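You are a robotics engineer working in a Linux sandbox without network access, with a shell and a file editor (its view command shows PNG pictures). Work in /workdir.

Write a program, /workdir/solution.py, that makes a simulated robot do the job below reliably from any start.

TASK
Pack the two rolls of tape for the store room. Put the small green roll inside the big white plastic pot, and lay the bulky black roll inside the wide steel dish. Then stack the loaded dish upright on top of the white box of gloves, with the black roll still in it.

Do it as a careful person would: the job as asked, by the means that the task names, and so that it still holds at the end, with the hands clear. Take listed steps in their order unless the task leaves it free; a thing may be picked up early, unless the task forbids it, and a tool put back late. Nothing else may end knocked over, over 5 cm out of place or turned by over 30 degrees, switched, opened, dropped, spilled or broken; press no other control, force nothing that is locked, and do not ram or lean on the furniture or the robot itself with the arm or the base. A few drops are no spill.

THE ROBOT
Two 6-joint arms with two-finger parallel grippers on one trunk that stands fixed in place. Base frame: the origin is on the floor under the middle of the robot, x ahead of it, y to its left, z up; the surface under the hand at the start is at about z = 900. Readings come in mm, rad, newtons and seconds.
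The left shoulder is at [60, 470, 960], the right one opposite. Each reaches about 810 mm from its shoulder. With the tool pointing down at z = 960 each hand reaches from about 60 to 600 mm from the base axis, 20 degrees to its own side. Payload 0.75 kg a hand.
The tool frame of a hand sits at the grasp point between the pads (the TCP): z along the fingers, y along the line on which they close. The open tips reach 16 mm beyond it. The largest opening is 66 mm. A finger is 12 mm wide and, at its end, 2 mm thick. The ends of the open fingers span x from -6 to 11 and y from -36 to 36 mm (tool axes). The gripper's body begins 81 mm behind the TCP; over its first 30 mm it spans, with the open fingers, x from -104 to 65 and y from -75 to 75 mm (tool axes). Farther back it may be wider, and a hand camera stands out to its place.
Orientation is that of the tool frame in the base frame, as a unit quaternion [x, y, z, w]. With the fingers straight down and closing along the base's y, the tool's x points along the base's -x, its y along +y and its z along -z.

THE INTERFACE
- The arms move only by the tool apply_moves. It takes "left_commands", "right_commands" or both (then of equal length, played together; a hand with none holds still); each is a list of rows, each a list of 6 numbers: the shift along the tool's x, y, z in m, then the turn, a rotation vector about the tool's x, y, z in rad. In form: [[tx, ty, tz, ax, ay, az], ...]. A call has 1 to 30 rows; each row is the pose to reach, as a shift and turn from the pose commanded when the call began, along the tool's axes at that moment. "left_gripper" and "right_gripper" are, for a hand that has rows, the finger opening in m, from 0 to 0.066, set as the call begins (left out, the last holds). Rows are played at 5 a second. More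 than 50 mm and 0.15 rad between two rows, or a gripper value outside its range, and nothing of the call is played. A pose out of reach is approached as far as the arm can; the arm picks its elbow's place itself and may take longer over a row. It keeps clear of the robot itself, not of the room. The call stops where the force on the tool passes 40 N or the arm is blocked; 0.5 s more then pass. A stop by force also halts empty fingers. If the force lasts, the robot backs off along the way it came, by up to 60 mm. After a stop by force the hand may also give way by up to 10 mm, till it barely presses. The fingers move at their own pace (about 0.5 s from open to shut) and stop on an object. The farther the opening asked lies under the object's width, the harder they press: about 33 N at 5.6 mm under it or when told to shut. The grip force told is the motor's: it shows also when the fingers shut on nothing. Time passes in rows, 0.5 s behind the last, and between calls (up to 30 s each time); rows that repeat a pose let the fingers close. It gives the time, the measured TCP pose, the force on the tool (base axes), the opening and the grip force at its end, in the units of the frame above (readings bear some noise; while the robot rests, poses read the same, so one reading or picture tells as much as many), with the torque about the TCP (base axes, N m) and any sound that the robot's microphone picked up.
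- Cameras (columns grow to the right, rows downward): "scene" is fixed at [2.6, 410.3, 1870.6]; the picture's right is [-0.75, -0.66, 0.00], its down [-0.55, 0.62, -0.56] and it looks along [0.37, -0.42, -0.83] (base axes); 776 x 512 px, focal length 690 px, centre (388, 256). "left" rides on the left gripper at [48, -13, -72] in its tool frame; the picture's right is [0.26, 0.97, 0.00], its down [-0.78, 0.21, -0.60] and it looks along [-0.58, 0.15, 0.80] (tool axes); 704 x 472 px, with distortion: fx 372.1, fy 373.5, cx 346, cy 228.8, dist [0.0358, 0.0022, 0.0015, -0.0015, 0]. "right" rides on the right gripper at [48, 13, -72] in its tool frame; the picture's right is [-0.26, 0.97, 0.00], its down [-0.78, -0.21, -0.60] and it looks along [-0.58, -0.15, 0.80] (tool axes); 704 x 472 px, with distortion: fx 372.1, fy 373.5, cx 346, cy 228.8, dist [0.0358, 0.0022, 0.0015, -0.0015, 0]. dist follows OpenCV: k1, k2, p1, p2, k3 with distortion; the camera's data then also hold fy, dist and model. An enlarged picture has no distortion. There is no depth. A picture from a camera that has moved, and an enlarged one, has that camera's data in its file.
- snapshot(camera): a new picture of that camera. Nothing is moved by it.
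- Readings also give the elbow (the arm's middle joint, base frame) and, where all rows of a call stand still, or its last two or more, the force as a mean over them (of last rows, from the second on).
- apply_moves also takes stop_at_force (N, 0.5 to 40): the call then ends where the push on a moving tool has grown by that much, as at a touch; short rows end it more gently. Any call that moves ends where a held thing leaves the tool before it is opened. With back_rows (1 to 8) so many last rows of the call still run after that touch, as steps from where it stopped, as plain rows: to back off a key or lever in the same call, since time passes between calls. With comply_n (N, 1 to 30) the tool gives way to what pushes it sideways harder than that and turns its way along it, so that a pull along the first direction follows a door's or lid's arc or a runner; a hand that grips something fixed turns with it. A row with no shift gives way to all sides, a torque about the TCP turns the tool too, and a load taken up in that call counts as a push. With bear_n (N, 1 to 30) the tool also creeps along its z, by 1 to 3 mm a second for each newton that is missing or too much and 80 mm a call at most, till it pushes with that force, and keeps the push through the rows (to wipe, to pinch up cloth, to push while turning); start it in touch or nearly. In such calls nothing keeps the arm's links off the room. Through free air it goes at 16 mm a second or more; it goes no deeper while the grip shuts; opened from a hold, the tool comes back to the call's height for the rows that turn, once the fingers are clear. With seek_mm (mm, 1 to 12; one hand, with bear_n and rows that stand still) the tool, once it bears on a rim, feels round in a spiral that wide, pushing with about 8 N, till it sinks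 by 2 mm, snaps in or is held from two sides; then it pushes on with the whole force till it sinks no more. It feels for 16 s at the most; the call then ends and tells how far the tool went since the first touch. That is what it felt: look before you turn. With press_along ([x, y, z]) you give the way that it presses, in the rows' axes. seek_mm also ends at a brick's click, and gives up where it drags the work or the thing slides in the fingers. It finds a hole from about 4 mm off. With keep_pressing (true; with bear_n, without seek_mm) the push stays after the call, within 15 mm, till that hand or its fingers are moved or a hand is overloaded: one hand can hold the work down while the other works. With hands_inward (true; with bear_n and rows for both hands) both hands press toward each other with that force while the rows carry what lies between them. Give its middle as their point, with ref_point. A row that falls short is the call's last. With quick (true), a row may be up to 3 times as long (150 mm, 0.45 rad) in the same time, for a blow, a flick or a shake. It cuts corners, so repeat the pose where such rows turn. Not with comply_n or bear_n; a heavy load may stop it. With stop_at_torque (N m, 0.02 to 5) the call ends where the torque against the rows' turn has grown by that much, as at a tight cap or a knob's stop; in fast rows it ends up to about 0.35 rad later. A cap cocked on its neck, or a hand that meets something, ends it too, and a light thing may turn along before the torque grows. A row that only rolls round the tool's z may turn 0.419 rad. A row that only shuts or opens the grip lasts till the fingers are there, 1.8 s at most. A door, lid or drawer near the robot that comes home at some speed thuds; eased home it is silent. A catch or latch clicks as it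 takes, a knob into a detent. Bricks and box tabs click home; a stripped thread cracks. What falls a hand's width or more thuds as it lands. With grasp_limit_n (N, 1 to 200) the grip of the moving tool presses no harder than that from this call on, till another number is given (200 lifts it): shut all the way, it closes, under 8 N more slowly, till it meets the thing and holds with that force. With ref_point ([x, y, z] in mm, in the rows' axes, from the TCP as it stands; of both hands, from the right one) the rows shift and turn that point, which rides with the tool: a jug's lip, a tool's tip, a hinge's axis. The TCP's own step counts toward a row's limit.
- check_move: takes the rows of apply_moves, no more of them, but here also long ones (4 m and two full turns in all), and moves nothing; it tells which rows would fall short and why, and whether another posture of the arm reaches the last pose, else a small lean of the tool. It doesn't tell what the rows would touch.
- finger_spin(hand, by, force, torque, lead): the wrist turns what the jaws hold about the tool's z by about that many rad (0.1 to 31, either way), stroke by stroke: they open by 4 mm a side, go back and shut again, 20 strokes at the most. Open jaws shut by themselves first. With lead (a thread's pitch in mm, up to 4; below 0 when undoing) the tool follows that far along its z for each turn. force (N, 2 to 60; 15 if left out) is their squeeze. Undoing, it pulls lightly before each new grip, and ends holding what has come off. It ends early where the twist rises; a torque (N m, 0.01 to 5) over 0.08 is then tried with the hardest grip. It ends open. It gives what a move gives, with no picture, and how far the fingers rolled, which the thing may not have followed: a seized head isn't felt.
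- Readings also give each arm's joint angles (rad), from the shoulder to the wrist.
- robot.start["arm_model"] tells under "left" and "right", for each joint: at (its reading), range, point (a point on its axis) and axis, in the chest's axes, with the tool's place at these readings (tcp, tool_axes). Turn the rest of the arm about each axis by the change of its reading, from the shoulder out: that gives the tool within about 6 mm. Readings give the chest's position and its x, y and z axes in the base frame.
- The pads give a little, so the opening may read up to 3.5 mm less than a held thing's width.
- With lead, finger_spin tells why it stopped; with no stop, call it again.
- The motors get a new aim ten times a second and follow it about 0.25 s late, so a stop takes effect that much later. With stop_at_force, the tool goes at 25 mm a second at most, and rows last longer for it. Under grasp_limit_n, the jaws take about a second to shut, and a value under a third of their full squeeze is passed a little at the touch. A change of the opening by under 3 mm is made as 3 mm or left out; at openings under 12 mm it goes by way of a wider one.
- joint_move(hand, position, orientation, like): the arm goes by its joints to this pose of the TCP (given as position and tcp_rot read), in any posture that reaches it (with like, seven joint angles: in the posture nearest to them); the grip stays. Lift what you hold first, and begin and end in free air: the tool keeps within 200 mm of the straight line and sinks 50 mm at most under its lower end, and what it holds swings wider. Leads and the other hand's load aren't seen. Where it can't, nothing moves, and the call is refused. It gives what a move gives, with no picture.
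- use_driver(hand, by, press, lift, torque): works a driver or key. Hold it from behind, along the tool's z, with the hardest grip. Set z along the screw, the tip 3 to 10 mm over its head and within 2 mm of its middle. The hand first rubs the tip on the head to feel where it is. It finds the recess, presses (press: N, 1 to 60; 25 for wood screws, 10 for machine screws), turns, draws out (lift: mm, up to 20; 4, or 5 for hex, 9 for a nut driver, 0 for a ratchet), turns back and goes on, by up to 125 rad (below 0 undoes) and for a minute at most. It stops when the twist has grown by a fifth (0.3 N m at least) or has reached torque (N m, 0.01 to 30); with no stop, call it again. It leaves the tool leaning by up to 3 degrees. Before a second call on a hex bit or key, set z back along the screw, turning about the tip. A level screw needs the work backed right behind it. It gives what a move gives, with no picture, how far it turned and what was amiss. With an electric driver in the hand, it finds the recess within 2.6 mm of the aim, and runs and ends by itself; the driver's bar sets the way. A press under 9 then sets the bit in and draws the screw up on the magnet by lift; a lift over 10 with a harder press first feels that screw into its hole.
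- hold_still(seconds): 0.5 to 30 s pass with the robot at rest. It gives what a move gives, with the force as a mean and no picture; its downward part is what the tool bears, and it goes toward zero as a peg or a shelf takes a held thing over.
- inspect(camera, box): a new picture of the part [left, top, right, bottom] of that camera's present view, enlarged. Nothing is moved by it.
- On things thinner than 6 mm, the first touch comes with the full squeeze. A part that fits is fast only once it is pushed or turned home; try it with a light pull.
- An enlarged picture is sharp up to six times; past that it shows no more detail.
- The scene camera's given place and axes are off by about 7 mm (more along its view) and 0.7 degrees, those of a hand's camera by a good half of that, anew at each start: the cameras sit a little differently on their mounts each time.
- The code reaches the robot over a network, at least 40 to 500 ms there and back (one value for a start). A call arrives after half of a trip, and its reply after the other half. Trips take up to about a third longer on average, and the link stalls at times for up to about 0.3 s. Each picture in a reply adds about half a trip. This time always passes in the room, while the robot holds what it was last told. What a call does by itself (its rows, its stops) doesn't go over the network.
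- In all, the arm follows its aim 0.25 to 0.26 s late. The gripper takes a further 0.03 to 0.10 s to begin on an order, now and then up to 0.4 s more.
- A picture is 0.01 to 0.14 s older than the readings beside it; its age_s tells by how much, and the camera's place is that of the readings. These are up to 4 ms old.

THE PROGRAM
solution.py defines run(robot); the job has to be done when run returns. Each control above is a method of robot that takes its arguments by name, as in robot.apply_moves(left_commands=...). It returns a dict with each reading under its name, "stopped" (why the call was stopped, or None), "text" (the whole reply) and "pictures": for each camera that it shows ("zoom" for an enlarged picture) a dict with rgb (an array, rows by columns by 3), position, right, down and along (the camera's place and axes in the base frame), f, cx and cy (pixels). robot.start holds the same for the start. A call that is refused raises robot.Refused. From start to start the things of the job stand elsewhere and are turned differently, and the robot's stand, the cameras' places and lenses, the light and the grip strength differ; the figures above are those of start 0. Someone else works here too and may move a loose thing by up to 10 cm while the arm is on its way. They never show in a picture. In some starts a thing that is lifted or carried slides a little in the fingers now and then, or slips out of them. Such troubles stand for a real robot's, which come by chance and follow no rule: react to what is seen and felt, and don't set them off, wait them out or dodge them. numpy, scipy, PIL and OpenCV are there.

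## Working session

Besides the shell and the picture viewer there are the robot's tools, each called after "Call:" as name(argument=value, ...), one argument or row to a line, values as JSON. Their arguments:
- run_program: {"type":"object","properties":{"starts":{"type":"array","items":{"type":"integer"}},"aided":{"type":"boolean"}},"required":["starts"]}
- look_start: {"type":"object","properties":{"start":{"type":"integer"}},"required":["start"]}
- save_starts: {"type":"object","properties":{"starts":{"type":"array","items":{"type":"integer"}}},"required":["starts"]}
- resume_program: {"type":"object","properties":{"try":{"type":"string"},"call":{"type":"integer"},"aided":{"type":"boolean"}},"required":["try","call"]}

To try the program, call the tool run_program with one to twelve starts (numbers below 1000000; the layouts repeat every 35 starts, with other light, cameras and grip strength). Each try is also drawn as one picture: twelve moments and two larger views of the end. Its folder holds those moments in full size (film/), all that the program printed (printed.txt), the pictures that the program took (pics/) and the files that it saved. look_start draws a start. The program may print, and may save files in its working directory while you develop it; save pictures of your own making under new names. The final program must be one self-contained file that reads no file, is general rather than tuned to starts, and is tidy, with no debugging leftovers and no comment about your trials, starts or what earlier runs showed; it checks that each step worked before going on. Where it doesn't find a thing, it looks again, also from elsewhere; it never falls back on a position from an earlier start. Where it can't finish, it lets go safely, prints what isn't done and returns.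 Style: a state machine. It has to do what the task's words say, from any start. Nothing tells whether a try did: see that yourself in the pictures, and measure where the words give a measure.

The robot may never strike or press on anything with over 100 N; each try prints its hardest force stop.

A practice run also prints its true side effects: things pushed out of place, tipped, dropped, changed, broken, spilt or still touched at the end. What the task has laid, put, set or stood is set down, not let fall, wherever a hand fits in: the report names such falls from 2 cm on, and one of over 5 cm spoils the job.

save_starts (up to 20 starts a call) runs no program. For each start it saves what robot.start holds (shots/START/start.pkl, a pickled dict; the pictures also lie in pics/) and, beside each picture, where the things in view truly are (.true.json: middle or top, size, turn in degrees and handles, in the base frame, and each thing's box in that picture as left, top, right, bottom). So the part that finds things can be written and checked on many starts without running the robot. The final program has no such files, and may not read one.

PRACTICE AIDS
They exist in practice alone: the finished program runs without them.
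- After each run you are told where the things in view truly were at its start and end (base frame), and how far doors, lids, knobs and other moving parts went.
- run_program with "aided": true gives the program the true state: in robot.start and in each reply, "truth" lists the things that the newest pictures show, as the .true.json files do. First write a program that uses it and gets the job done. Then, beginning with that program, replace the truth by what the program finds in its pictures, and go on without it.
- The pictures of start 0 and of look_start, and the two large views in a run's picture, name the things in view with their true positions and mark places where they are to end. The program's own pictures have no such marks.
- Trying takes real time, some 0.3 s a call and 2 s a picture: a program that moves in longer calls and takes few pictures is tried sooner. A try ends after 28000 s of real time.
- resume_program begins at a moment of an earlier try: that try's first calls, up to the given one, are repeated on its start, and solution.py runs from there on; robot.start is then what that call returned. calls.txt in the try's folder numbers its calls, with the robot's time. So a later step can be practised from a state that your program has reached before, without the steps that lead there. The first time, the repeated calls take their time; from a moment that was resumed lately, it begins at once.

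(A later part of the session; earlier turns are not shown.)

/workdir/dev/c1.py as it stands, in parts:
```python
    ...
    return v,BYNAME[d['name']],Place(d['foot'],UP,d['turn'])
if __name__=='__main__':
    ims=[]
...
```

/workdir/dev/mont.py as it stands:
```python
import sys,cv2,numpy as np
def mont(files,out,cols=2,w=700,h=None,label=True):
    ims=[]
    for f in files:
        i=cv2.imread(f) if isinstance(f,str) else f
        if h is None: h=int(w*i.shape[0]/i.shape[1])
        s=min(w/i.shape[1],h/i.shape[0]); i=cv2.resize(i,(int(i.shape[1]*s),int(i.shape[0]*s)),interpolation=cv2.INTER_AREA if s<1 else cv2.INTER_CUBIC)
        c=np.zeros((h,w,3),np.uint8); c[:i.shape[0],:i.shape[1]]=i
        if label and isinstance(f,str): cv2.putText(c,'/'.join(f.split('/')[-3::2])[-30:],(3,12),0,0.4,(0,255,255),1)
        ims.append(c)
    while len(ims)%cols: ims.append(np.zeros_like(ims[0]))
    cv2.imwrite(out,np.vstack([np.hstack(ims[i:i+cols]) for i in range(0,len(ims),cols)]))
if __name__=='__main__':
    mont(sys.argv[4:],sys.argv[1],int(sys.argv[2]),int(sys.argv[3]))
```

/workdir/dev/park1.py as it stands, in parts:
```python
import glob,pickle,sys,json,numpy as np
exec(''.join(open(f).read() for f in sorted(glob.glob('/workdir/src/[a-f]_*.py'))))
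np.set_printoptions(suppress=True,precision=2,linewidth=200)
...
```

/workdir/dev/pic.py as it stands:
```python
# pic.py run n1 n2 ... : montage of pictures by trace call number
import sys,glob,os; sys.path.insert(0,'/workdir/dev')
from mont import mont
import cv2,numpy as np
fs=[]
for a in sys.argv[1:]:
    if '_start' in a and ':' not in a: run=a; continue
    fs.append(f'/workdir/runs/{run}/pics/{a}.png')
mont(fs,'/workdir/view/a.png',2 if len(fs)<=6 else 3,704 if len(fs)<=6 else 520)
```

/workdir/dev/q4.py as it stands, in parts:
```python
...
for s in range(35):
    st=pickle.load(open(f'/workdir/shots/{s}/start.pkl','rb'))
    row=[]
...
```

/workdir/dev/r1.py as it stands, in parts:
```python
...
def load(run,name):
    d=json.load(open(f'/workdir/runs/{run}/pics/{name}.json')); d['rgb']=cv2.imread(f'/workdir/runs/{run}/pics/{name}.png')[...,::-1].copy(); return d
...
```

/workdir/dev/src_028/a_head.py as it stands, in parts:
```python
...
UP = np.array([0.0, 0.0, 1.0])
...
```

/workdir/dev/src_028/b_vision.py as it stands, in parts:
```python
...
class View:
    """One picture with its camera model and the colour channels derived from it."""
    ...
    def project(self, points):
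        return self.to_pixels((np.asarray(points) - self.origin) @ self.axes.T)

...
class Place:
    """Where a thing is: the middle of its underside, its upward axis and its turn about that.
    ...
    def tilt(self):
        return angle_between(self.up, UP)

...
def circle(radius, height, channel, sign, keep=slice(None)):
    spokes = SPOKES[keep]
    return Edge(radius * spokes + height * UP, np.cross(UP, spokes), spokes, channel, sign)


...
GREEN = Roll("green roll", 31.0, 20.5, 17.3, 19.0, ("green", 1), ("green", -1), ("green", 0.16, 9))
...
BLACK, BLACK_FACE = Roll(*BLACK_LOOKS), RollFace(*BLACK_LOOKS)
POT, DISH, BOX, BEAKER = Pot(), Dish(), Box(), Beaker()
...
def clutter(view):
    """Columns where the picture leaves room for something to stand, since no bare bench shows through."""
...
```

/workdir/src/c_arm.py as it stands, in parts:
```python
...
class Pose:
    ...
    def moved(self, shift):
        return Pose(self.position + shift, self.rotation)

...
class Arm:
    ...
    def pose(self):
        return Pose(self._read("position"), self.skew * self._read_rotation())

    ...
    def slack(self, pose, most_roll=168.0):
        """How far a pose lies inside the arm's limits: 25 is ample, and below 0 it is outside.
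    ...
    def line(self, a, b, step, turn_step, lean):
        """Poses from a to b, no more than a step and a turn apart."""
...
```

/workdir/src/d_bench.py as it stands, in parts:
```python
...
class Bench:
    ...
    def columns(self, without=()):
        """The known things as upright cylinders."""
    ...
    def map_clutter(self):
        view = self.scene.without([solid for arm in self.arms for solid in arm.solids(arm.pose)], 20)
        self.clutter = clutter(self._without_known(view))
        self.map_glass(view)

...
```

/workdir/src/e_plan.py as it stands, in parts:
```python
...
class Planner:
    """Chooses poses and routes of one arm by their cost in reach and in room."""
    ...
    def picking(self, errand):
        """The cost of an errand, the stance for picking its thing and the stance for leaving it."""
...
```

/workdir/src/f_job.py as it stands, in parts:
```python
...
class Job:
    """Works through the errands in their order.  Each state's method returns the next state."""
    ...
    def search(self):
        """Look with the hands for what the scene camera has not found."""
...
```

View /workdir/runs/030_start4208/film.png

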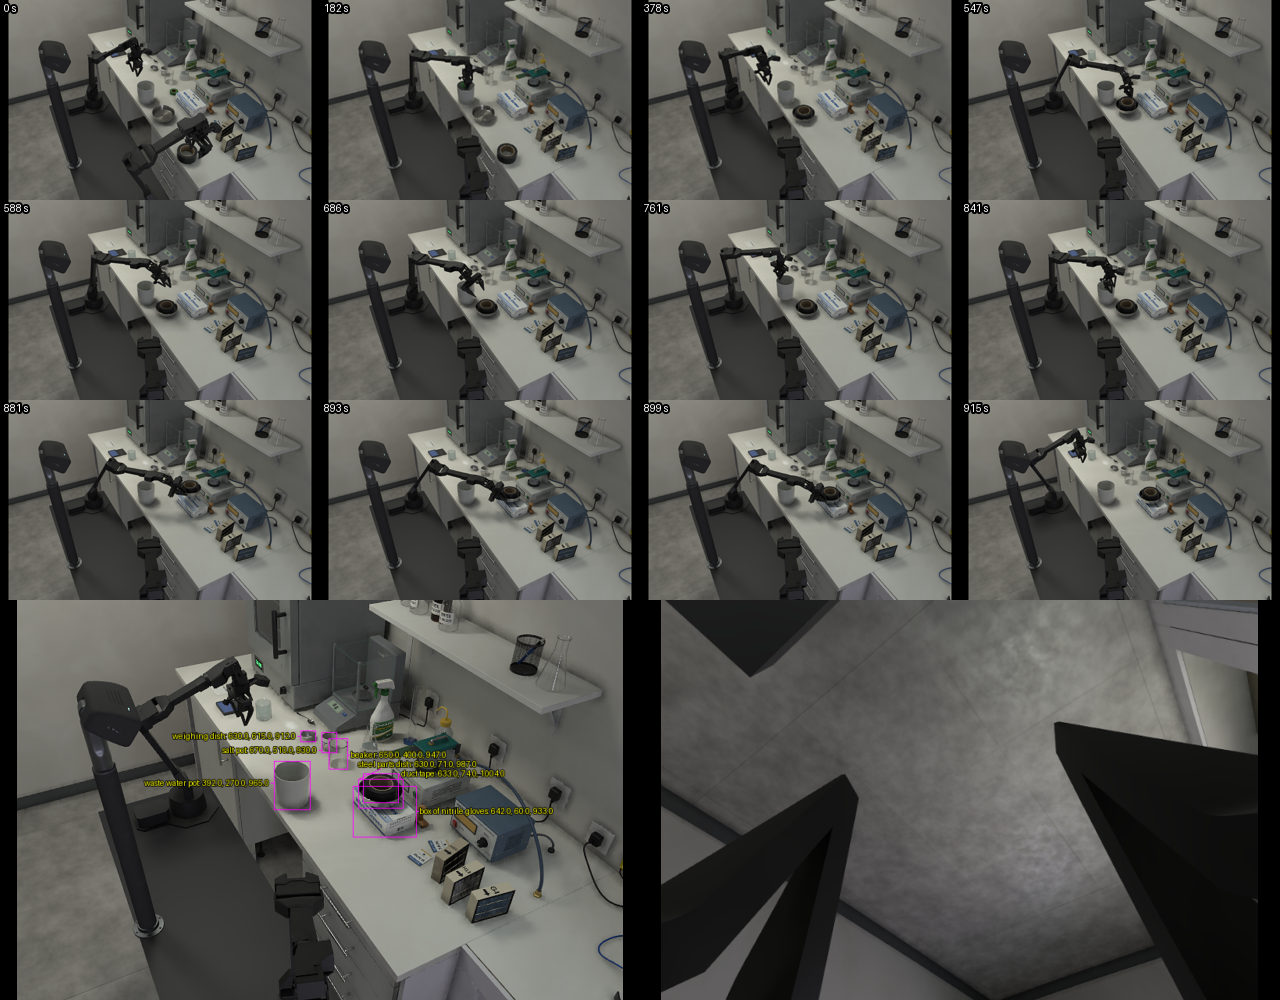

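```bash
cd /workdir && sed -n '228,250p' runs/030_start4208/calls.txt | cut -c1-260; awk '/PICK dish left/{n++} n>=7' runs/030_start4208/trace.txt | grep -v zoom | cut -c1-250 | tail -45; ls runs/030_start4208
```

```text
228 512.1 s snapshot
229 514.0 s apply_moves
230 515.5 s apply_moves
231 517.3 s apply_moves
232 519.1 s apply_moves
233 521.3 s apply_moves
234 523.7 s apply_moves
235 525.9 s apply_moves
236 526.2 s snapshot
237 526.6 s snapshot
238 527.2 s snapshot
239 533.5 s apply_moves
240 534.5 s apply_moves
241 534.7 s snapshot
242 535.1 s snapshot
243 537.6 s apply_moves
244 539.9 s hold_still
245 544.7 s apply_moves
246 545.0 s snapshot
247 546.9 s apply_moves
248 547.2 s snapshot
249 548.7 s apply_moves
250 549.0 s snapshot
[369] t792 PICK dish left 
   plan 87 Stance(azimuth=30, side=1, pitch=-46)
   [371] hand black roll [466.1 105.2 910.3] tilt0.5 q1.00 o1.00 s1.00 near [465.3  94.4 919.1]  TRUE [462.0, 99.0] z914.0 t0
   [371] confirm dish [466.1 100.3 896.4] tilt0.5 q0.91 o0.91 s0.39 aim [466.1 105.3 896.3] 8  TRUE [462.0, 95.0] z900.0 t0
   plan 98 Stance(azimuth=30, side=1, pitch=-46)
   [375] hand black roll [469.4 123.  918.1] tilt3.8 q0.04 o0.49 s0.24 near [467.1 104.2 911. ]  TRUE [462.0, 99.0] z914.0 t0
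While stacking the loaded dish on the box of gloves: the dish is no longer under the hand.
[375] t809 RECOVER dish left 
   gap 65.5 grip 0 [551.4 141.5 986.3]
[378] t818 SURVEY dish left 
   glass [[656.9 398.1  37.  995. ]] [650.0, 400.0, 947.0]
[381] t824 PREVIEW dish left 
   [383] hand box of gloves [643.5  53.4 886. ] tilt0.9 q0.80 o0.80 s0.78 near [648.1  60.4 889.7]  TRUE [641.0, 59.0] z900.0 t0
   shift [15.  -7.1  0. ]
[384] t832 PICK dish left 
   plan 112 Stance(azimuth=240, side=-1, pitch=-46)
   [386] hand black roll [466.5 103.  910.5] tilt0.7 q0.99 o0.99 s1.00 near [458.3  85.  919.1]  TRUE [462.0, 99.0] z914.0 t0
   [386] confirm dish [466.6  97.8 896.7] tilt0.8 q0.96 o0.96 s0.43 aim [466.4 102.8 896.5] 8  TRUE [462.0, 95.0] z900.0 t0
   plan 101 Stance(azimuth=255, side=-1, pitch=-46)
   [390] hand black roll [472.8 102.  920.9] tilt1.8 q0.95 o0.99 s0.62 near [467.9 104.8 910.6]  TRUE [462.0, 99.0] z914.0 t0
   [390] confirm dish [474.8  96.3 907. ] tilt1.9 q0.60 o0.60 s0.18 aim [473.4  97.  906.9] 4  TRUE [462.0, 95.0] z900.0 t0
   [396] last black roll [476.4 100.4 920. ] tilt0.1 q0.60 o0.76 s0.65 d [ 5.7 -1.8 -0.2]
   feel False 967:5.7/5 959:2.2/6 947:3.7/4 941:8.6/3 xy [ 0.8 -1. ]
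   gap 5.5 grip 33 [452.3  28.7 939.4]
   hold gap 6.3 [452.4  26.6 969.9]  TRUE [461.0, 93.0] z924.0 t2  TRUE [641.0, 59.0] z900.0 t0
[407] t872 CARRY dish left Stance(azimuth=255, side=-1, pitch=-46)
   glance [-21.7  12.5   0. ]
   hold gap 6.3 [ 550.6   49.5 1035.9]  TRUE [605.0, 88.0] z994.0 t6  TRUE [641.0, 59.0] z900.0 t0
[411] t878 AIM dish left 
   [412] confirm box of gloves [642.   60.6 890.4] tilt0.3 q0.75 o0.83 s0.24 aim [641.1  51.1 886.2] 28  TRUE [641.0, 59.0] z900.0 t0
   hold gap 6.3 [ 571.1   36.  1049.1]  TRUE [627.0, 75.0] z1009.0 t7  TRUE [641.0, 59.0] z900.0 t0
[417] t886 SET_DOWN dish left Stance(azimuth=210, side=-1, pitch=-46)
   feel True 1020:0.6/2(990,t6) 1013:4.3/1(985,t7) 1007:1.7/2(975,t8) 1002:1.3/4(971,t7) 998:2.1/4(970,t5) 995:3.2/3(969,t4) 992:0.7/6(968,t3) 989:3.0/7(968,t3) 989:2.1/8(969,t4) xy [-0.1 -1.5]
   hold gap 4.8 [573.   33.9 990.9]  TRUE [630.0, 72.0] z961.0 t4  TRUE [642.0, 59.0] z900.0 t0
   gap 14.4 grip 0 [574.3  35.6 989.4]
[438] t907 CHECK dish left 
   [441] hand black roll [629.9  73.1 967.9] tilt2.1 q0.89 o0.89 s1.00 near [641.1  51.1 966.2]  TRUE [633.0, 74.0] z980.0 t0
   [441] confirm dish [626.7  70.  954.2] tilt2.1 q0.63 o0.63 s0.24 aim [629.4  73.  953.9] 8  TRUE [630.0, 71.0] z966.0 t0
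[441] t911 FINISH dish left 
All done.
  left: min elbow 53 maxF 31 F*sin p90 12.3 max 15.1
  right: min elbow 59 maxF 25 F*sin p90 11.8 max 13.5
calls.txt
film
film.png
pics
printed.txt
solution.py
trace.txt
```

```bash
cd /workdir && awk '/PREVIEW black/{exit} {print}' runs/030_start4208/trace.txt | grep -v zoom | cut -c1-230
```

```text
[0] t0 SURVEY green roll left 
BLIND 1
   scene dish [399.5  53.1 900. ] tilt0.0 q0.84 o0.84 s1.00  TRUE [416.0, 56.0] z900.0 t0
   scene green roll [596.1 250.1 900. ] tilt0.0 q0.93 o0.93 s1.00  TRUE [613.0, 255.0] z900.0 t0
   glass [] [650.0, 400.0, 947.0]
[6] t10 SEARCH green roll left 
   [8] hand pot [397.3 299.1 891.9] tilt3.5 q0.81 o0.81 s0.80 near [390. 289. 900.]  TRUE [391.0, 271.0] z900.0 t0
   [8] hand pot [353.4 166.4 890.1] tilt3.6 q0.46 o0.46 s0.53 near [346. 167. 900.]  TRUE [391.0, 271.0] z900.0 t0
   [8] hand pot [633.4 194.1 888.8] tilt3.9 q0.53 o0.53 s0.62 near [614. 191. 900.]  TRUE [391.0, 271.0] z900.0 t0
   [10] hand pot [390.6 300.3 896.7] tilt4.9 q0.71 o0.71 s1.00 near [400.2 280.2 896.2]  TRUE [391.0, 271.0] z900.0 t0
[10] t25 SURVEY green roll left 
   scene pot [377.6 274.7 898.6] tilt0.0 q0.91 o0.91 s1.00  TRUE [391.0, 271.0] z900.0 t0
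   glass [] [650.0, 400.0, 947.0]
[12] t32 PREVIEW green roll left 
   [14] hand green roll [610.6 271.9 885.9] tilt4.5 q0.98 o0.98 s1.00 near [596.1 250.1 900. ]  TRUE [613.0, 255.0] z900.0 t0
   glass [[651.9 398.3  37.  995. ]] [650.0, 400.0, 947.0]
   shift [19.5  6.5  0. ]
[17] t42 PICK green roll left 
   plan 19 Stance(azimuth=240, side=-1, pitch=-36)
   [19] hand green roll [616.5 256.6 894.3] tilt0.4 q0.98 o0.98 s1.00 near [615.6 256.6 892.3]  TRUE [613.0, 255.0] z900.0 t0
   plan 19 Stance(azimuth=240, side=-1, pitch=-36)
   [23] hand green roll [638.1 236.  900.7] tilt9.1 q0.13 o0.23 s1.00 near [615.2 256.2 893.7]  TRUE [656.0, 228.0] z900.0 t0
While putting the green roll inside the pot: the green roll is no longer under the hand.
[23] t58 RECOVER green roll left 
   gap 65.9 grip 0 [602.2 232.8 956.1]
[26] t67 SURVEY green roll left 
   [29] search green roll none
   glass [[654.5 402.3  37.  995. ]] [650.0, 400.0, 947.0]
[29] t72 SEARCH green roll left 
   [37] hand green roll [680.2 232.2 893.5] tilt1.0 q0.93 o0.93 s1.00 near [670. 235. 900.]  TRUE [656.0, 228.0] z900.0 t0
   [37] hand green roll [486.2 -48.1 901.8] tilt3.0 q0.02 o0.04 s0.10 near [489. -80. 900.]  TRUE [656.0, 228.0] z900.0 t0
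   [37] hand green roll [778.  101.  869.4] tilt3.2 q0.02 o0.28 s0.23 near [754.  98. 900.]  TRUE [656.0, 228.0] z900.0 t0
   [39] hand green roll [660.4 230.  892.1] tilt0.5 q0.97 o0.97 s1.00 near [675.1 233.8 885.7]  TRUE [656.0, 228.0] z900.0 t0
[39] t98 SURVEY green roll left 
   [41] search green roll none
   glass [[654.5 402.3  37.  995. ]] [650.0, 400.0, 947.0]
[41] t101 PREVIEW green roll left 
   [43] hand green roll [659.6 229.5 891.7] tilt0.5 q0.97 o0.97 s1.00 near [659.9 228.4 892.1]  TRUE [656.0, 228.0] z900.0 t0
   [44] search green roll none
   shift [19.5  6.5  0. ]
[45] t114 PICK green roll left 
   plan 55 Stance(azimuth=255, side=-1, pitch=-46)
   [47] hand green roll [661.2 228.4 893.2] tilt0.2 q0.98 o0.98 s1.00 near [660.8 228.3 892.9]  TRUE [656.0, 228.0] z900.0 t0
   plan 54 Stance(azimuth=255, side=-1, pitch=-46)
   [51] hand green roll [661.3 227.6 895.5] tilt0.5 q1.00 o1.00 s0.62 near [660.4 228.1 892.7]  TRUE [656.0, 228.0] z900.0 t0
   [57] last green roll [660.6 226.4 895.1] tilt0.1 q0.94 o0.94 s1.00 d [-0.5 -0.5 -0.1]
   feel False 933:11.0/1 924:13.2/4 924:2.5/-0 917:4.4/5 xy [0.8 1.2]
   gap 16.3 grip 33 [650.4 203.3 919.7]
   hold gap 15.2 [647.7 202.3 936.3]  TRUE [651.0, 225.0] z916.0 t1  TRUE [391.0, 271.0] z900.0 t0
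[69] t159 CARRY green roll left Stance(azimuth=255, side=-1, pitch=-46)
   glance [-12.5  21.7  30. ]
   hold gap 14.1 [ 395.4  293.1 1135. ]  TRUE [390.0, 311.0] z1091.0 t33  TRUE [391.0, 271.0] z900.0 t0
[74] t169 AIM green roll left 
   [75] confirm pot [395.9 273.7 897. ] tilt0.0 q0.67 o0.67 s0.37 aim [397.2 281.1 895.1] 28  TRUE [391.0, 271.0] z900.0 t0
   hold gap 14.1 [ 390.5  266.8 1092.6]  TRUE [385.0, 284.0] z1048.0 t33  TRUE [391.0, 271.0] z900.0 t0
[79] t176 SET_DOWN green roll left Stance(azimuth=255, side=-1, pitch=0)
   feel True 1068:1.6/7 1058:-3.9/6 1048:-0.3/6 1038:-3.3/4 1016:0.3/5 996:3.7/5 980:6.8/6 970:-1.4/4 964:-0.6/6 960:-1.8/7 956:2.0/11 956:1.9/12 xy [ 0.2 -1.8]
   hold gap 13.7 [397.1 262.4 957.5]  TRUE [393.0, 279.0] z916.0 t29  TRUE [391.0, 270.0] z900.0 t0
   gap 20.7 grip 0 [397.9 263.8 957.7]
[94] t201 CHECK green roll left 
[97] t204 SURVEY green roll left 
   glass [[654.5 402.3  37.  995. ]] [650.0, 400.0, 947.0]
[99] t207 SEARCH black roll left 
   [101] hand black roll [421.2   8.2 926. ] tilt3.6 q0.16 o0.33 s0.19 near [441. -12. 900.]  TRUE [377.0, -301.0] z900.0 t0
   [101] hand black roll [474.7  24.7 916.4] tilt2.5 q0.14 o0.24 s0.12 near [503.  30. 900.]  TRUE [377.0, -301.0] z900.0 t0
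   [101] hand black roll [663.4 106.5 874.8] tilt2.9 q0.12 o0.33 s0.08 near [649. 107. 900.]  TRUE [377.0, -301.0] z900.0 t0
   [103] hand black roll [ 393.2 -297.9  915.6] tilt2.2 q0.92 o0.92 s0.37 near [ 405. -313.  900.]  TRUE [377.0, -301.0] z900.0 t0
   [103] hand black roll [ 403.1 -310.   905. ] tilt4.6 q0.87 o0.87 s0.38 near [ 435. -393.  900.]  TRUE [377.0, -301.0] z900.0 t0
   [103] hand black roll [223.  -40.4 897.6] tilt5.3 q0.10 o0.27 s0.07 near [217. -27. 900.]  TRUE [377.0, -301.0] z900.0 t0
   [105] hand black roll [ 396.7 -307.4  906.5] tilt4.7 q0.88 o0.88 s1.00 near [ 387.2 -288.3  897.9]  TRUE [377.0, -301.0] z900.0 t0
[105] t233 SURVEY black roll left 
   scene black roll [ 385.3 -288.3  885.6] tilt0.0 q0.85 o0.85 s1.00  TRUE [377.0, -301.0] z900.0 t0
   glass [[654.5 402.3  37.  995. ]] [650.0, 400.0, 947.0]
```

```bash
cd /workdir && cat > dev/q8.py <<'EOF'
import glob,re,sys,numpy as np
D={}
for f in sorted(glob.glob('/workdir/runs/0[23]*_*/trace.txt')):
    if int(f.split('/')[3][:3])<int(sys.argv[2]): continue
    L=open(f).read().split('\n'); i=0
    for i,l in enumerate(L):
        m=re.match(r'\[\d+\] t\d+ PICK (.*) (left|right)',l)
        if not m or m[1]!=sys.argv[1]: continue
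        blk=[]
        for x in L[i+1:]:
            if x.startswith('['): break
            blk.append(x)
        pl=[k for k,x in enumerate(blk) if 'plan' in x]
        if len(pl)<2: continue
        st=re.search(r'side=(-?\d+), pitch=(-?\d+)',blk[pl[1]])
        if not st: continue
        h=[re.search(r'hand .*?\] tilt(\S+) q(\S+) o(\S+) s(\S+)',x) for x in blk[pl[1]:] if ' hand ' in x and 'While' not in x]
        h=[x for x in h if x]
        if not h: continue
        tr=[x for x in blk if x.startswith('While')]
        key=(int(st[1])*(1 if m[2]=='left' else -1),int(st[2]))
        D.setdefault(key,[]).append((float(h[0][2]),float(h[0][4]),tr[0].split(': ')[1][:22] if tr else ''))
for k in sorted(D):
    v=D[k]; q=np.array([x[:2] for x in v])
    print(k,len(v),'q',np.percentile(q[:,0],[0,50]).round(2),'s',np.percentile(q[:,1],[0,50,100]).round(2),[x[2] for x in v if x[2]])
EOF
for t in dish "black roll" "green roll"; do echo == $t; python dev/q8.py "$t" 20; done
```

```text
== dish
(-1, -46) 4 q [0.91 0.97] s [0.48 0.55 0.65] ['a finger has met the t']
(-1, -36) 2 q [0.92 0.92] s [0.51 0.54 0.56] []
(-1, -24) 1 q [0.97 0.97] s [0.83 0.83 0.83] []
(-1, 0) 6 q [1. 1.] s [0.81 0.84 0.85] []
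(-1, 12) 3 q [0.99 1.  ] s [0.74 0.77 0.83] []
(-1, 24) 1 q [1. 1.] s [0.78 0.78 0.78] []
(1, -46) 2 q [0.03 0.04] s [0.24 0.24 0.25] ['the dish is no longer ', 'the dish is no longer ']
(1, -36) 5 q [0.65 0.97] s [0.14 0.26 0.35] ['the dish is no longer ']
(1, -24) 2 q [0.87 0.9 ] s [0.38 0.44 0.49] []
(1, 0) 1 q [1. 1.] s [0.35 0.35 0.35] []
(1, 12) 1 q [0.99 0.99] s [0.47 0.47 0.47] []
(1, 24) 6 q [1. 1.] s [0.55 0.68 0.71] []
(1, 36) 1 q [1. 1.] s [0.61 0.61 0.61] []
== black roll
(-1, -24) 6 q [0.98 0.99] s [0.57 0.64 0.73] []
(-1, -12) 2 q [0.97 0.98] s [0.65 0.66 0.66] []
(-1, 0) 18 q [0.05 0.94] s [0.68 0.77 0.81] ['the black roll is no l', 'the black roll is no l', 'the black roll is no l', 'the black roll is no l']
(-1, 36) 3 q [0.9  0.93] s [0.71 0.71 0.72] []
(1, -46) 3 q [0.8  0.84] s [0.23 0.35 0.36] []
(1, -36) 9 q [0.72 0.88] s [0.35 0.4  0.42] ['the right arm was stop']
(1, -24) 5 q [0.98 1.  ] s [0.35 0.45 0.53] []
(1, -12) 1 q [0.98 0.98] s [0.38 0.38 0.38] []
(1, 0) 13 q [0.45 0.99] s [0.26 0.46 0.53] ['the black roll is no l']
(1, 12) 2 q [0.91 0.96] s [0.56 0.56 0.57] []
(1, 24) 1 q [1. 1.] s [0.72 0.72 0.72] []
(1, 36) 1 q [1. 1.] s [0.68 0.68 0.68] []
== green roll
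(-1, -46) 5 q [0.99 1.  ] s [0.58 0.62 0.8 ] ['the left arm was stopp', 'the left arm was stopp']
(-1, -36) 6 q [0.13 0.98] s [0.87 0.88 1.  ] ['the green roll is no l']
(-1, -24) 6 q [0.99 1.  ] s [0.89 0.92 0.96] []
(-1, -12) 2 q [0.98 0.98] s [0.9  0.94 0.98] []
(-1, 0) 7 q [0.9  0.98] s [0.96 0.99 0.99] []
(-1, 12) 1 q [0.98 0.98] s [0.97 0.97 0.97] []
(1, -36) 1 q [1. 1.] s [0.62 0.62 0.62] []
(1, -24) 1 q [0.99 0.99] s [0.74 0.74 0.74] []
(1, -12) 1 q [0.99 0.99] s [0.78 0.78 0.78] []
(1, 0) 8 q [0.94 0.98] s [0.76 0.88 0.93] []
(1, 12) 2 q [0.99 1.  ] s [0.81 0.88 0.95] []
(1, 24) 4 q [0.99 1.  ] s [0.77 0.8  0.93] []
(1, 36) 1 q [0.99 0.99] s [0.85 0.85 0.85] []
```

```bash
cd /workdir && cp solution.py /tmp/sol_keep.py && cat > solution.py <<'EOF'
import numpy as np
def run(robot):
    print(robot.start['text'][:1500])
    print(np.degrees(robot.start['left_joint angles']).round())
    robot.snapshot(camera='left')
    robot.inspect(camera='scene',box=[330,130,560,330])
EOF
```

```text
(no output)
```

Call:
resume_program(
  try="runs/030_start4208",
  call=243,
  aided=true,
)

```text
start 4208: the program ran to its end; ended at 539 s after 2 calls; force stops 1, the hardest at 40 N; side effects: parts dish is still touched; picture: runs/031_start4208/film.png
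truly, at the start (base frame, mm): insulating tape middle [613.0, 255.0, 909.0], turned 115.0 degrees; waste water pot middle [391.0, 271.0, 965.0], turned 44.0 degrees; duct tape middle [377.0, -301.0, 924.0], turned -14.0 degrees; parts dish top [416.0, 56.0, 914.0], turned 176.0 degrees; steel parts dish middle [416.0, 56.0, 921.0], turned 176.0 degrees; box of nitrile gloves middle [640.0, 70.0, 933.0], turned -90.0 degrees; absolute filter middle [645.0, -360.0, 950.0], turned -86.0 degrees; coarse filter middle [665.0, -455.0, 950.0], turned -99.0 degrees
truly, at the end (base frame, mm): waste water pot middle [390.0, 270.0, 965.0], turned 42.0 degrees; duct tape middle [578.0, 64.0, 1039.0], turned 50.0 degrees; steel parts dish middle [579.0, 61.0, 1022.0], turned -113.0 degrees; box of nitrile gloves middle [641.0, 59.0, 933.0], turned -90.0 degrees; generator switch middle [764.0, 46.0, 951.0], turned to -12.0 degrees (shut -12.0, open 12.0); rubber stamp middle [730.0, -40.0, 939.0], turned -90.0 degrees; generator jar middle [855.0, 110.0, 1039.0], turned -90.0 degrees; beaker middle [650.0, 400.0, 947.0], turned -90.0 degrees; generator head middle [874.0, 110.0, 1091.0], turned to -0.0 degrees (shut 0.0, open 100.0); aerosol generator middle [875.0, 110.0, 988.0], turned -90.0 degrees; memory card middle [630.0, -180.0, 902.0], turned -78.0 degrees; flask of salt water middle [790.0, 390.0, 972.0], turned -90.0 degrees; memory card middle [720.0, -165.0, 902.0], turned -107.0 degrees; fan switch middle [804.0, -128.0, 936.0], turned to -12.0 degrees (shut -12.0, open 12.0); top drawer middle [577.0, -150.0, 777.0], slid to 0.0 (shut 0.0, open 475.0); salt pot middle [670.0, 510.0, 930.0], turned -90.0 degrees
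truly, parts that move: generator switch turns from -12 (shut) to 12 (open) degrees: -12 at the start, -12 to -12 on the way, -12 at the end; cleaner spray trigger turns from 0 (shut) to 20 (open) degrees: -0 at the start, -0 to -0 on the way, -0 at the end; generator head turns from 0 (shut) to 100 (open) degrees: -0 at the start, -0 to -0 on the way, -0 at the end; fan switch turns from -12 (shut) to 12 (open) degrees: -12 at the start, -12 to -12 on the way, -12 at the end; top drawer slides from 0 (shut) to 475 (open) mm: 0 at the start, 0 to 0 on the way, 0 at the end; fan speed dial turns from -120 (shut) to 120 (open) degrees: -120 at the start, -120 to -120 on the way, -120 at the end; second drawer slides from 0 (shut) to 475 (open) mm: 0 at the start, 0 to 0 on the way, 0 at the end
t: 537.6
left_position: [560.1, 132.9, 1044.4]
left_tcp_rot: [-0.16, 0.924, -0.09, 0.334]
left_ft_force: [-17.5, 14.7, -11.1]
left_wrist_torque: [0.26, -0.06, -0.13]
left_finger_gap: 2.6
left_grip_force: 33.2
left_joint angles: [0.719, 0.489, 0.0, 1.084, -0.464, 1.018, 1.197]
left_elbow: [204.9, 342.0, 1196.8]
right_position: [-27.2, -700.0, 1175.3]
right_tcp_rot: [0.821, 0.57, 0.015, 0.016]
right_ft_force: [0.1, 0.3, 0.3]
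right_wrist_torque: [-0.02, -0.01, -0.03]
right_finger_gap: 65.9
right_grip_force: 0.0
right_joint angles: [-1.969, -0.298, 0.0, 1.492, 0.047, 1.957, -0.023]
right_elbow: [71.9, -441.0, 1264.0]
left joints allow a turn about the tool's z of: [4.189, -1.745]
chest position: [0.1, -0.1, 960.1]
chest axes: [[1.0, 0.0001, -0.0001], [-0.0001, 1.0, 0.0], [0.0001, 0.0, 1.0]]
stops so far: 1, the hardest at 40 N
stopped in row 5 (left hand): the force on the tool passed its limit at 40 N (the readings are from after the stop); the commanded pose is now the measured one
[ 41.  28.   0.  62. -27.  58.  69.]
```

```bash
cd /workdir && cp /tmp/sol_keep.py solution.py; ls runs/031_start4208/pics; python dev/pic.py 031_start4208 $(ls runs/031_start4208/pics | grep png | sed 's/.png//' | tail -4)
```

```text
283_left.json
283_left.png
284_zoom.json
284_zoom.png
```

View /workdir/view/a.png

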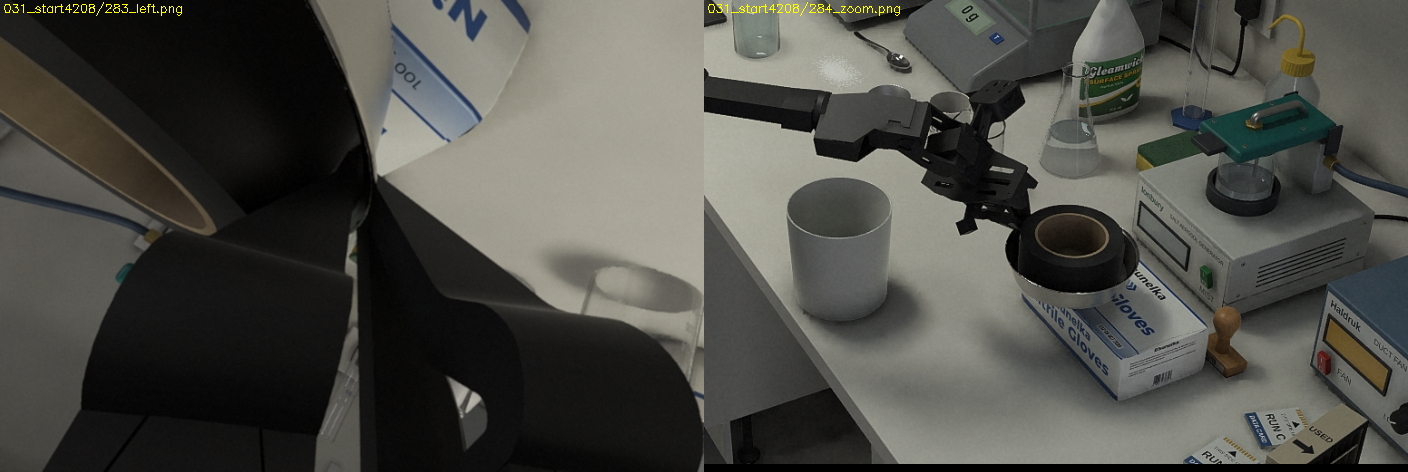

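```bash
cd /workdir && grep -h "min elbow" runs/02[4-9]_*/trace.txt runs/030_*/trace.txt -H | sed 's/runs.//; s/.trace.txt//' | awk '{print $1,$2,$5,$7,$10,$12}' | sort -k3 -n | head -24; echo; grep -h "min elbow" runs/02[0-9]_*/trace.txt runs/030_*/trace.txt | awk '{print $NF}' | sort -n | awk '{a[NR]=$1} END{print NR,a[1],a[int(NR/2)],a[int(NR*.9)],a[int(NR*.97)],a[NR]}'; grep -l "passed its limit" runs/0[12]*/trace.txt runs/030*/trace.txt
```

```text
030_start4208: left: 53 31 12.3 15.1
028_start4208: left: 54 32 12.6 15.2
029_start3035: right: 55 24 12.5 13.5
029_start57: right: 56 29 13.4 15.0
028_start4211: left: 57 30 11.4 14.3
029_start60: right: 57 24 11.7 12.8
025_start3010: left: 58 30 12.2 14.6
027_start12: left: 58 27 13.1 13.9
028_start4226: right: 58 31 13.4 16.4
029_start4208: right: 58 27 12.3 14.2
030_start34: right: 58 26 13.1 13.9
025_start3033: left: 59 29 13.8 15.1
027_start5: left: 59 25 10.5 13.9
030_start4208: right: 59 25 11.8 13.5
030_start4230: left: 59 32 13.0 16.2
025_start3015: left: 60 23 11.8 13.1
028_start4207: left: 60 28 11.8 14.4
028_start4230: left: 60 31 14.1 17.5
030_start34: left: 60 29 11.7 15.7
030_start63: left: 60 29 12.7 14.8
025_start3020: right: 61 30 13.1 16.2
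028_start4226: left: 61 25 12.2 13.5
028_start4229: right: 61 29 12.3 14.8
030_start4230: right: 61 25 12.1 13.3

125 8.4 14.5 16.4 17.5 18.5
runs/011_start2/trace.txt
runs/011_start4/trace.txt
runs/020_start1506/trace.txt
runs/030_start4208/trace.txt
```

```bash
cd /workdir && cat > dev/pl2.py <<'EOF'
import glob,pickle,sys,json,numpy as np
exec(''.join(open(f).read() for f in sorted(glob.glob('/workdir/src/[a-f]_*.py'))))
np.set_printoptions(suppress=True,precision=1,linewidth=200)
class R: pass
NM={GREEN:'insulating tape',POT:'waste water pot',BLACK:'duct tape',DISH:'steel parts dish',BOX:'box of nitrile gloves'}
def setup(s):
    r=R(); r.start=pickle.load(open(f'/workdir/shots/{s}/start.pkl','rb'))
    job=Job(r)
    T={t['name']:t for t in json.load(open(f'/workdir/shots/{s}/pics/000_scene.true.json'))['things'] if 'centre' in t}
    for sh,n in NM.items(): job.bench.places[sh]=Place(np.array(T[n]['centre'][:2]+[900.]),UP,-90. if sh is BOX else 0.)
    return job
def report(job,k,tag=''):
    e=job.errands[k]; b=job.bench
    res=[(Planner(b,a).picking(e),a) for a in job.arms]
    (c,p,l),a=min(res,key=lambda r:r[0][0])
    pl=b.places[e.thing]; tg=b.places[e.target]
    sl=[a.slack(x) for x in (e.grip.pose(pl,p),e.grip.pose(pl,p,e.grip.depth+30),e.pose(a,tg,l,0),e.pose(a,tg,l,e.hover))]
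    print(tag,e.thing.name[:5],a.name[0],'cost %3.0f'%c,'az',p.azimuth,'->',l.azimuth,'side*arm',p.side*a.side,'pitch',p.pitch,'slack',np.round(sl).astype(int),'other %.0f'%max(r[0][0] for r in res),flush=True)
if __name__=='__main__':
    ks=[int(c) for c in sys.argv[1]]
    for s in (map(int,sys.argv[2:]) if sys.argv[2:] else range(35)):
        job=setup(s); b=job.bench
        if 0 in ks: report(job,0,s)
        del b.places[GREEN]
        if 1 in ks: report(job,1,s)
        b.places[BLACK]=b.places[DISH].moved(14*UP)
        if 2 in ks: report(job,2,s)
EOF
time python dev/pl2.py 2
```

```text
0 dish l cost  10 az 150 -> 120 side*arm -1 pitch 12 slack [29 27 25 24] other 41
1 dish l cost   3 az 150 -> 165 side*arm -1 pitch -12 slack [54 52 23 22] other 41
2 dish l cost   3 az 120 -> 150 side*arm 1 pitch 12 slack [56 55 24 23] other 41
3 dish l cost   2 az 105 -> 120 side*arm -1 pitch 12 slack [43 42 24 23] other 41
4 dish r cost  11 az 255 -> 255 side*arm -1 pitch 24 slack [36 63 22 21] other 26
5 dish r cost  10 az 270 -> 255 side*arm -1 pitch 24 slack [27 55 22 21] other 28
6 dish l cost  10 az 135 -> 120 side*arm 1 pitch -24 slack [29 28 25 24] other 96
7 dish l cost   8 az 120 -> 105 side*arm -1 pitch 12 slack [35 35 22 20] other 41
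8 dish l cost  32 az 120 -> 105 side*arm -1 pitch 36 slack [64 64 18 16] other 3002
9 dish l cost  29 az 120 -> 105 side*arm 1 pitch -36 slack [33 34 18 17] other 41
10 dish r cost  20 az 210 -> 195 side*arm 1 pitch 24 slack [39 66 18 17] other 22
11 dish l cost   3 az 135 -> 150 side*arm -1 pitch -12 slack [51 49 24 23] other 29
12 dish l cost  27 az 165 -> 180 side*arm -1 pitch -36 slack [30 43 19 17] other 41
13 dish r cost  10 az 270 -> 255 side*arm -1 pitch 24 slack [24 53 22 21] other 29
14 dish l cost   3 az 135 -> 150 side*arm -1 pitch -12 slack [61 59 24 23] other 41
15 dish l cost  17 az 135 -> 120 side*arm -1 pitch 12 slack [30 29 18 17] other 25
16 dish l cost  29 az 120 -> 105 side*arm -1 pitch 36 slack [46 46 18 17] other 41
17 dish l cost  17 az 90 -> 105 side*arm -1 pitch 36 slack [53 52 25 24] other 108
18 dish l cost  35 az 75 -> 90 side*arm 1 pitch -36 slack [29 46 19 16] other 42
19 dish r cost  11 az 210 -> 195 side*arm 1 pitch 24 slack [38 64 22 21] other 29
20 dish l cost   2 az 150 -> 135 side*arm -1 pitch 0 slack [38 35 24 23] other 27
21 dish l cost  27 az 165 -> 180 side*arm -1 pitch -36 slack [32 37 19 17] other 42
22 dish l cost  33 az 120 -> 90 side*arm 1 pitch -36 slack [43 43 23 20] other 108
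23 dish r cost  10 az 195 -> 195 side*arm 1 pitch 24 slack [24 56 22 21] other 30
24 dish l cost  27 az 165 -> 180 side*arm 1 pitch 36 slack [33 39 19 17] other 41
25 dish l cost   4 az 150 -> 165 side*arm 1 pitch 12 slack [56 68 22 21] other 1194
26 dish r cost  19 az 255 -> 270 side*arm -1 pitch 36 slack [57 79 24 22] other 41
27 dish r cost   3 az 255 -> 240 side*arm -1 pitch 12 slack [45 82 24 23] other 42
28 dish l cost  29 az 180 -> 180 side*arm -1 pitch -36 slack [27 37 19 17] other 41
29 dish r cost  27 az 270 -> 270 side*arm -1 pitch 36 slack [27 44 19 17] other 28
30 dish l cost   5 az 150 -> 120 side*arm -1 pitch 12 slack [44 42 34 32] other 116
31 dish l cost   1 az 150 -> 150 side*arm -1 pitch 0 slack [61 58 26 25] other 3001
32 dish r cost  52 az 195 -> 165 side*arm -1 pitch -46 slack [66 73 16 14] other 142
33 dish l cost  25 az 195 -> 210 side*arm -1 pitch -36 slack [28 53 21 17] other 108
34 dish l cost  13 az 150 -> 105 side*arm -1 pitch 12 slack [44 42 30 28] other 116
real	1m5.474s
user	1m3.586s
sys	0m0.554s
```

```bash
cd /workdir && for d in runs/028_* runs/030_*; do echo -n "$(basename $d) L$(( ${d##*start} % 35 )): "; awk '/PICK/{t=$4} /plan/{if(t!="")printf "%s:%s ",t,$2; } END{print ""}' $d/trace.txt; done
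```

```text
028_start4202 L2: green:0 green:0 green:2 green:2 black:0 black:0 dish:1 dish:1 
028_start4203 L3: green:4 green:3 green:0 green:0 black:0 black:0 dish:2 dish:2 
028_start4204 L4: green:65 green:66 black:0 black:0 dish:5 dish:5 dish:8 
028_start4206 L6: green:3 green:2 black:0 black:0 dish:7 dish:10 
028_start4207 L7: green:0 green:0 black:0 black:0 dish:13 dish:24 
028_start4208 L8: green:27 green:19 black:31 black:31 black:31 black:31 dish:71 dish:69 
028_start4211 L11: green:0 green:0 black:0 black:0 dish:7 dish:5 
028_start4214 L14: green:0 green:0 green:0 green:0 black:2 black:1 dish:1 dish:1 
028_start4226 L26: green:20 green:21 black:0 black:0 dish:22 dish:24 
028_start4227 L27: green:2 green:3 green:2 green:2 black:0 black:0 dish:11 dish:9 
028_start4229 L29: green:2 green:2 black:11 black:11 dish:22 dish:26 dish:27 dish:28 
028_start4230 L30: black:19 black:19 black:19 black:19 black:19 black:19 black:19 black:19 black:19 black:19 black:19 black:19 dish:7 dish:6 
030_start12 L12: green:4 green:3 black:4 black:4 dish:44 dish:47 dish:40 dish:40 
030_start34 L34: green:1 green:2 black:18 black:17 dish:17 dish:18 
030_start4208 L8: green:19 green:19 green:55 green:54 black:30 black:29 dish:81 dish:77 dish:91 dish:81 dish:98 dish:106 dish:92 dish:109 dish:101 dish:103 dish:128 dish:142 pot:0 pot:0 dish:87 dish:98 dish:112 dish:101 
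030_start4230 L30: green:0 green:0 black:15 black:16 dish:9 dish:7 
030_start58 L23: green:11 green:11 black:0 black:0 black:0 black:0 dish:8 dish:10 
030_start63 L28: green:29 green:30 black:4 black:4 black:4 black:4 dish:29 dish:30 
```

```bash
cd /workdir && ls runs/030_start4208/pics | grep scene.png | tr '\n' ' '; cat > dev/cl2.py <<'EOF'
import sys
sys.argv=sys.argv[:1]+['x']+sys.argv[1:]
exec(open('/workdir/dev/pl2.py').read().split("if __name__")[0])
run,pic,lay=sys.argv[2],sys.argv[3],int(sys.argv[4])
job=setup(lay); b=job.bench
del b.places[GREEN]; b.places[BLACK]=b.places[DISH].moved(14*UP)
b.places[BOX]=Place(np.array([641.,59,900]),UP,-90.)
j=json.load(open(f'/workdir/runs/{run}/pics/{pic}.json')); j['rgb']=cv2.imread(f'/workdir/runs/{run}/pics/{pic}.png')[...,::-1]
b.scene=View(j); b.scene.origin+=[17,4,0]
b.map_clutter()
im=cv2.resize(j['rgb'][...,::-1].copy(),None,fx=2,fy=2)
for c in b.clutter:
    p,q=b.scene.project(np.array([[c[0],c[1],900],[c[0],c[1],c[3]]]))*2
    cv2.line(im,tuple(p.astype(int)),tuple(q.astype(int)),(0,0,255),1)
m=np.full((700,1400,3),255,np.uint8)
for c in b.clutter: cv2.circle(m,(int(700-c[1]),int(850-c[0])),6,(0,0,int((c[3]-900)*1.9)),-1)
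for c in b.columns(): cv2.circle(m,(int(700-c[1]),int(850-c[0])),int(c[2]),(255,0,0),1)
cv2.imwrite('/workdir/view/a.png',np.vstack([im[100:800,:1400],m]))
report(job,2)
b.clutter=b.clutter[:0]; report(job,2)
EOF
```

```text
000_scene.png 001_scene.png 007_scene.png 015_scene.png 020_scene.png 021_scene.png 024_scene.png 036_scene.png 051_scene.png 055_scene.png 056_scene.png 059_scene.png 084_scene.png 085_scene.png 090_scene.png 093_scene.png 110_scene.png 118_scene.png 128_scene.png 137_scene.png 140_scene.png 153_scene.png 155_scene.png 159_scene.png 163_scene.png 185_scene.png 194_scene.png 204_scene.png 207_scene.png 210_scene.png 230_scene.png 231_scene.png 239_scene.png 244_scene.png 247_scene.png 265_scene.png 266_scene.png 270_scene.png 275_scene.png 277_scene.png 279_scene.png 281_scene.png 283_scene.png 285_scene.png 287_scene.png 289_scene.png 291_scene.png 293_scene.png 298_scene.png 304_scene.png 307_scene.png 326_scene.png 329_scene.png 332_scene.png 341_scene.png 344_scene.png 347_scene.png 356_scene.png 359_scene.png 362_scene.png 365_scene.png 379_scene.png 381_scene.png 395_scene.png 399_scene.png 402_scene.png 411_scene.png 414_scene.png 417_scene.png 437_scene.png 438_scene.png 441_scene.png 444_scene.png 449_scene.png 451_scene.png 453_scene.png 455_scene.png 457_scene.png 459_scene.png 461_scene.png 463_scene.png 465_scene.png 466_scene.png 
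```

```bash
cd /workdir && python dev/cl2.py 030_start4208 204_scene 8
```

```text
 dish l cost  68 az 30 -> 90 side*arm 1 pitch -36 slack [34 25 12  9] other 3003
 dish l cost  40 az 120 -> 105 side*arm 1 pitch -46 slack [62 63 19 17] other 3002
```

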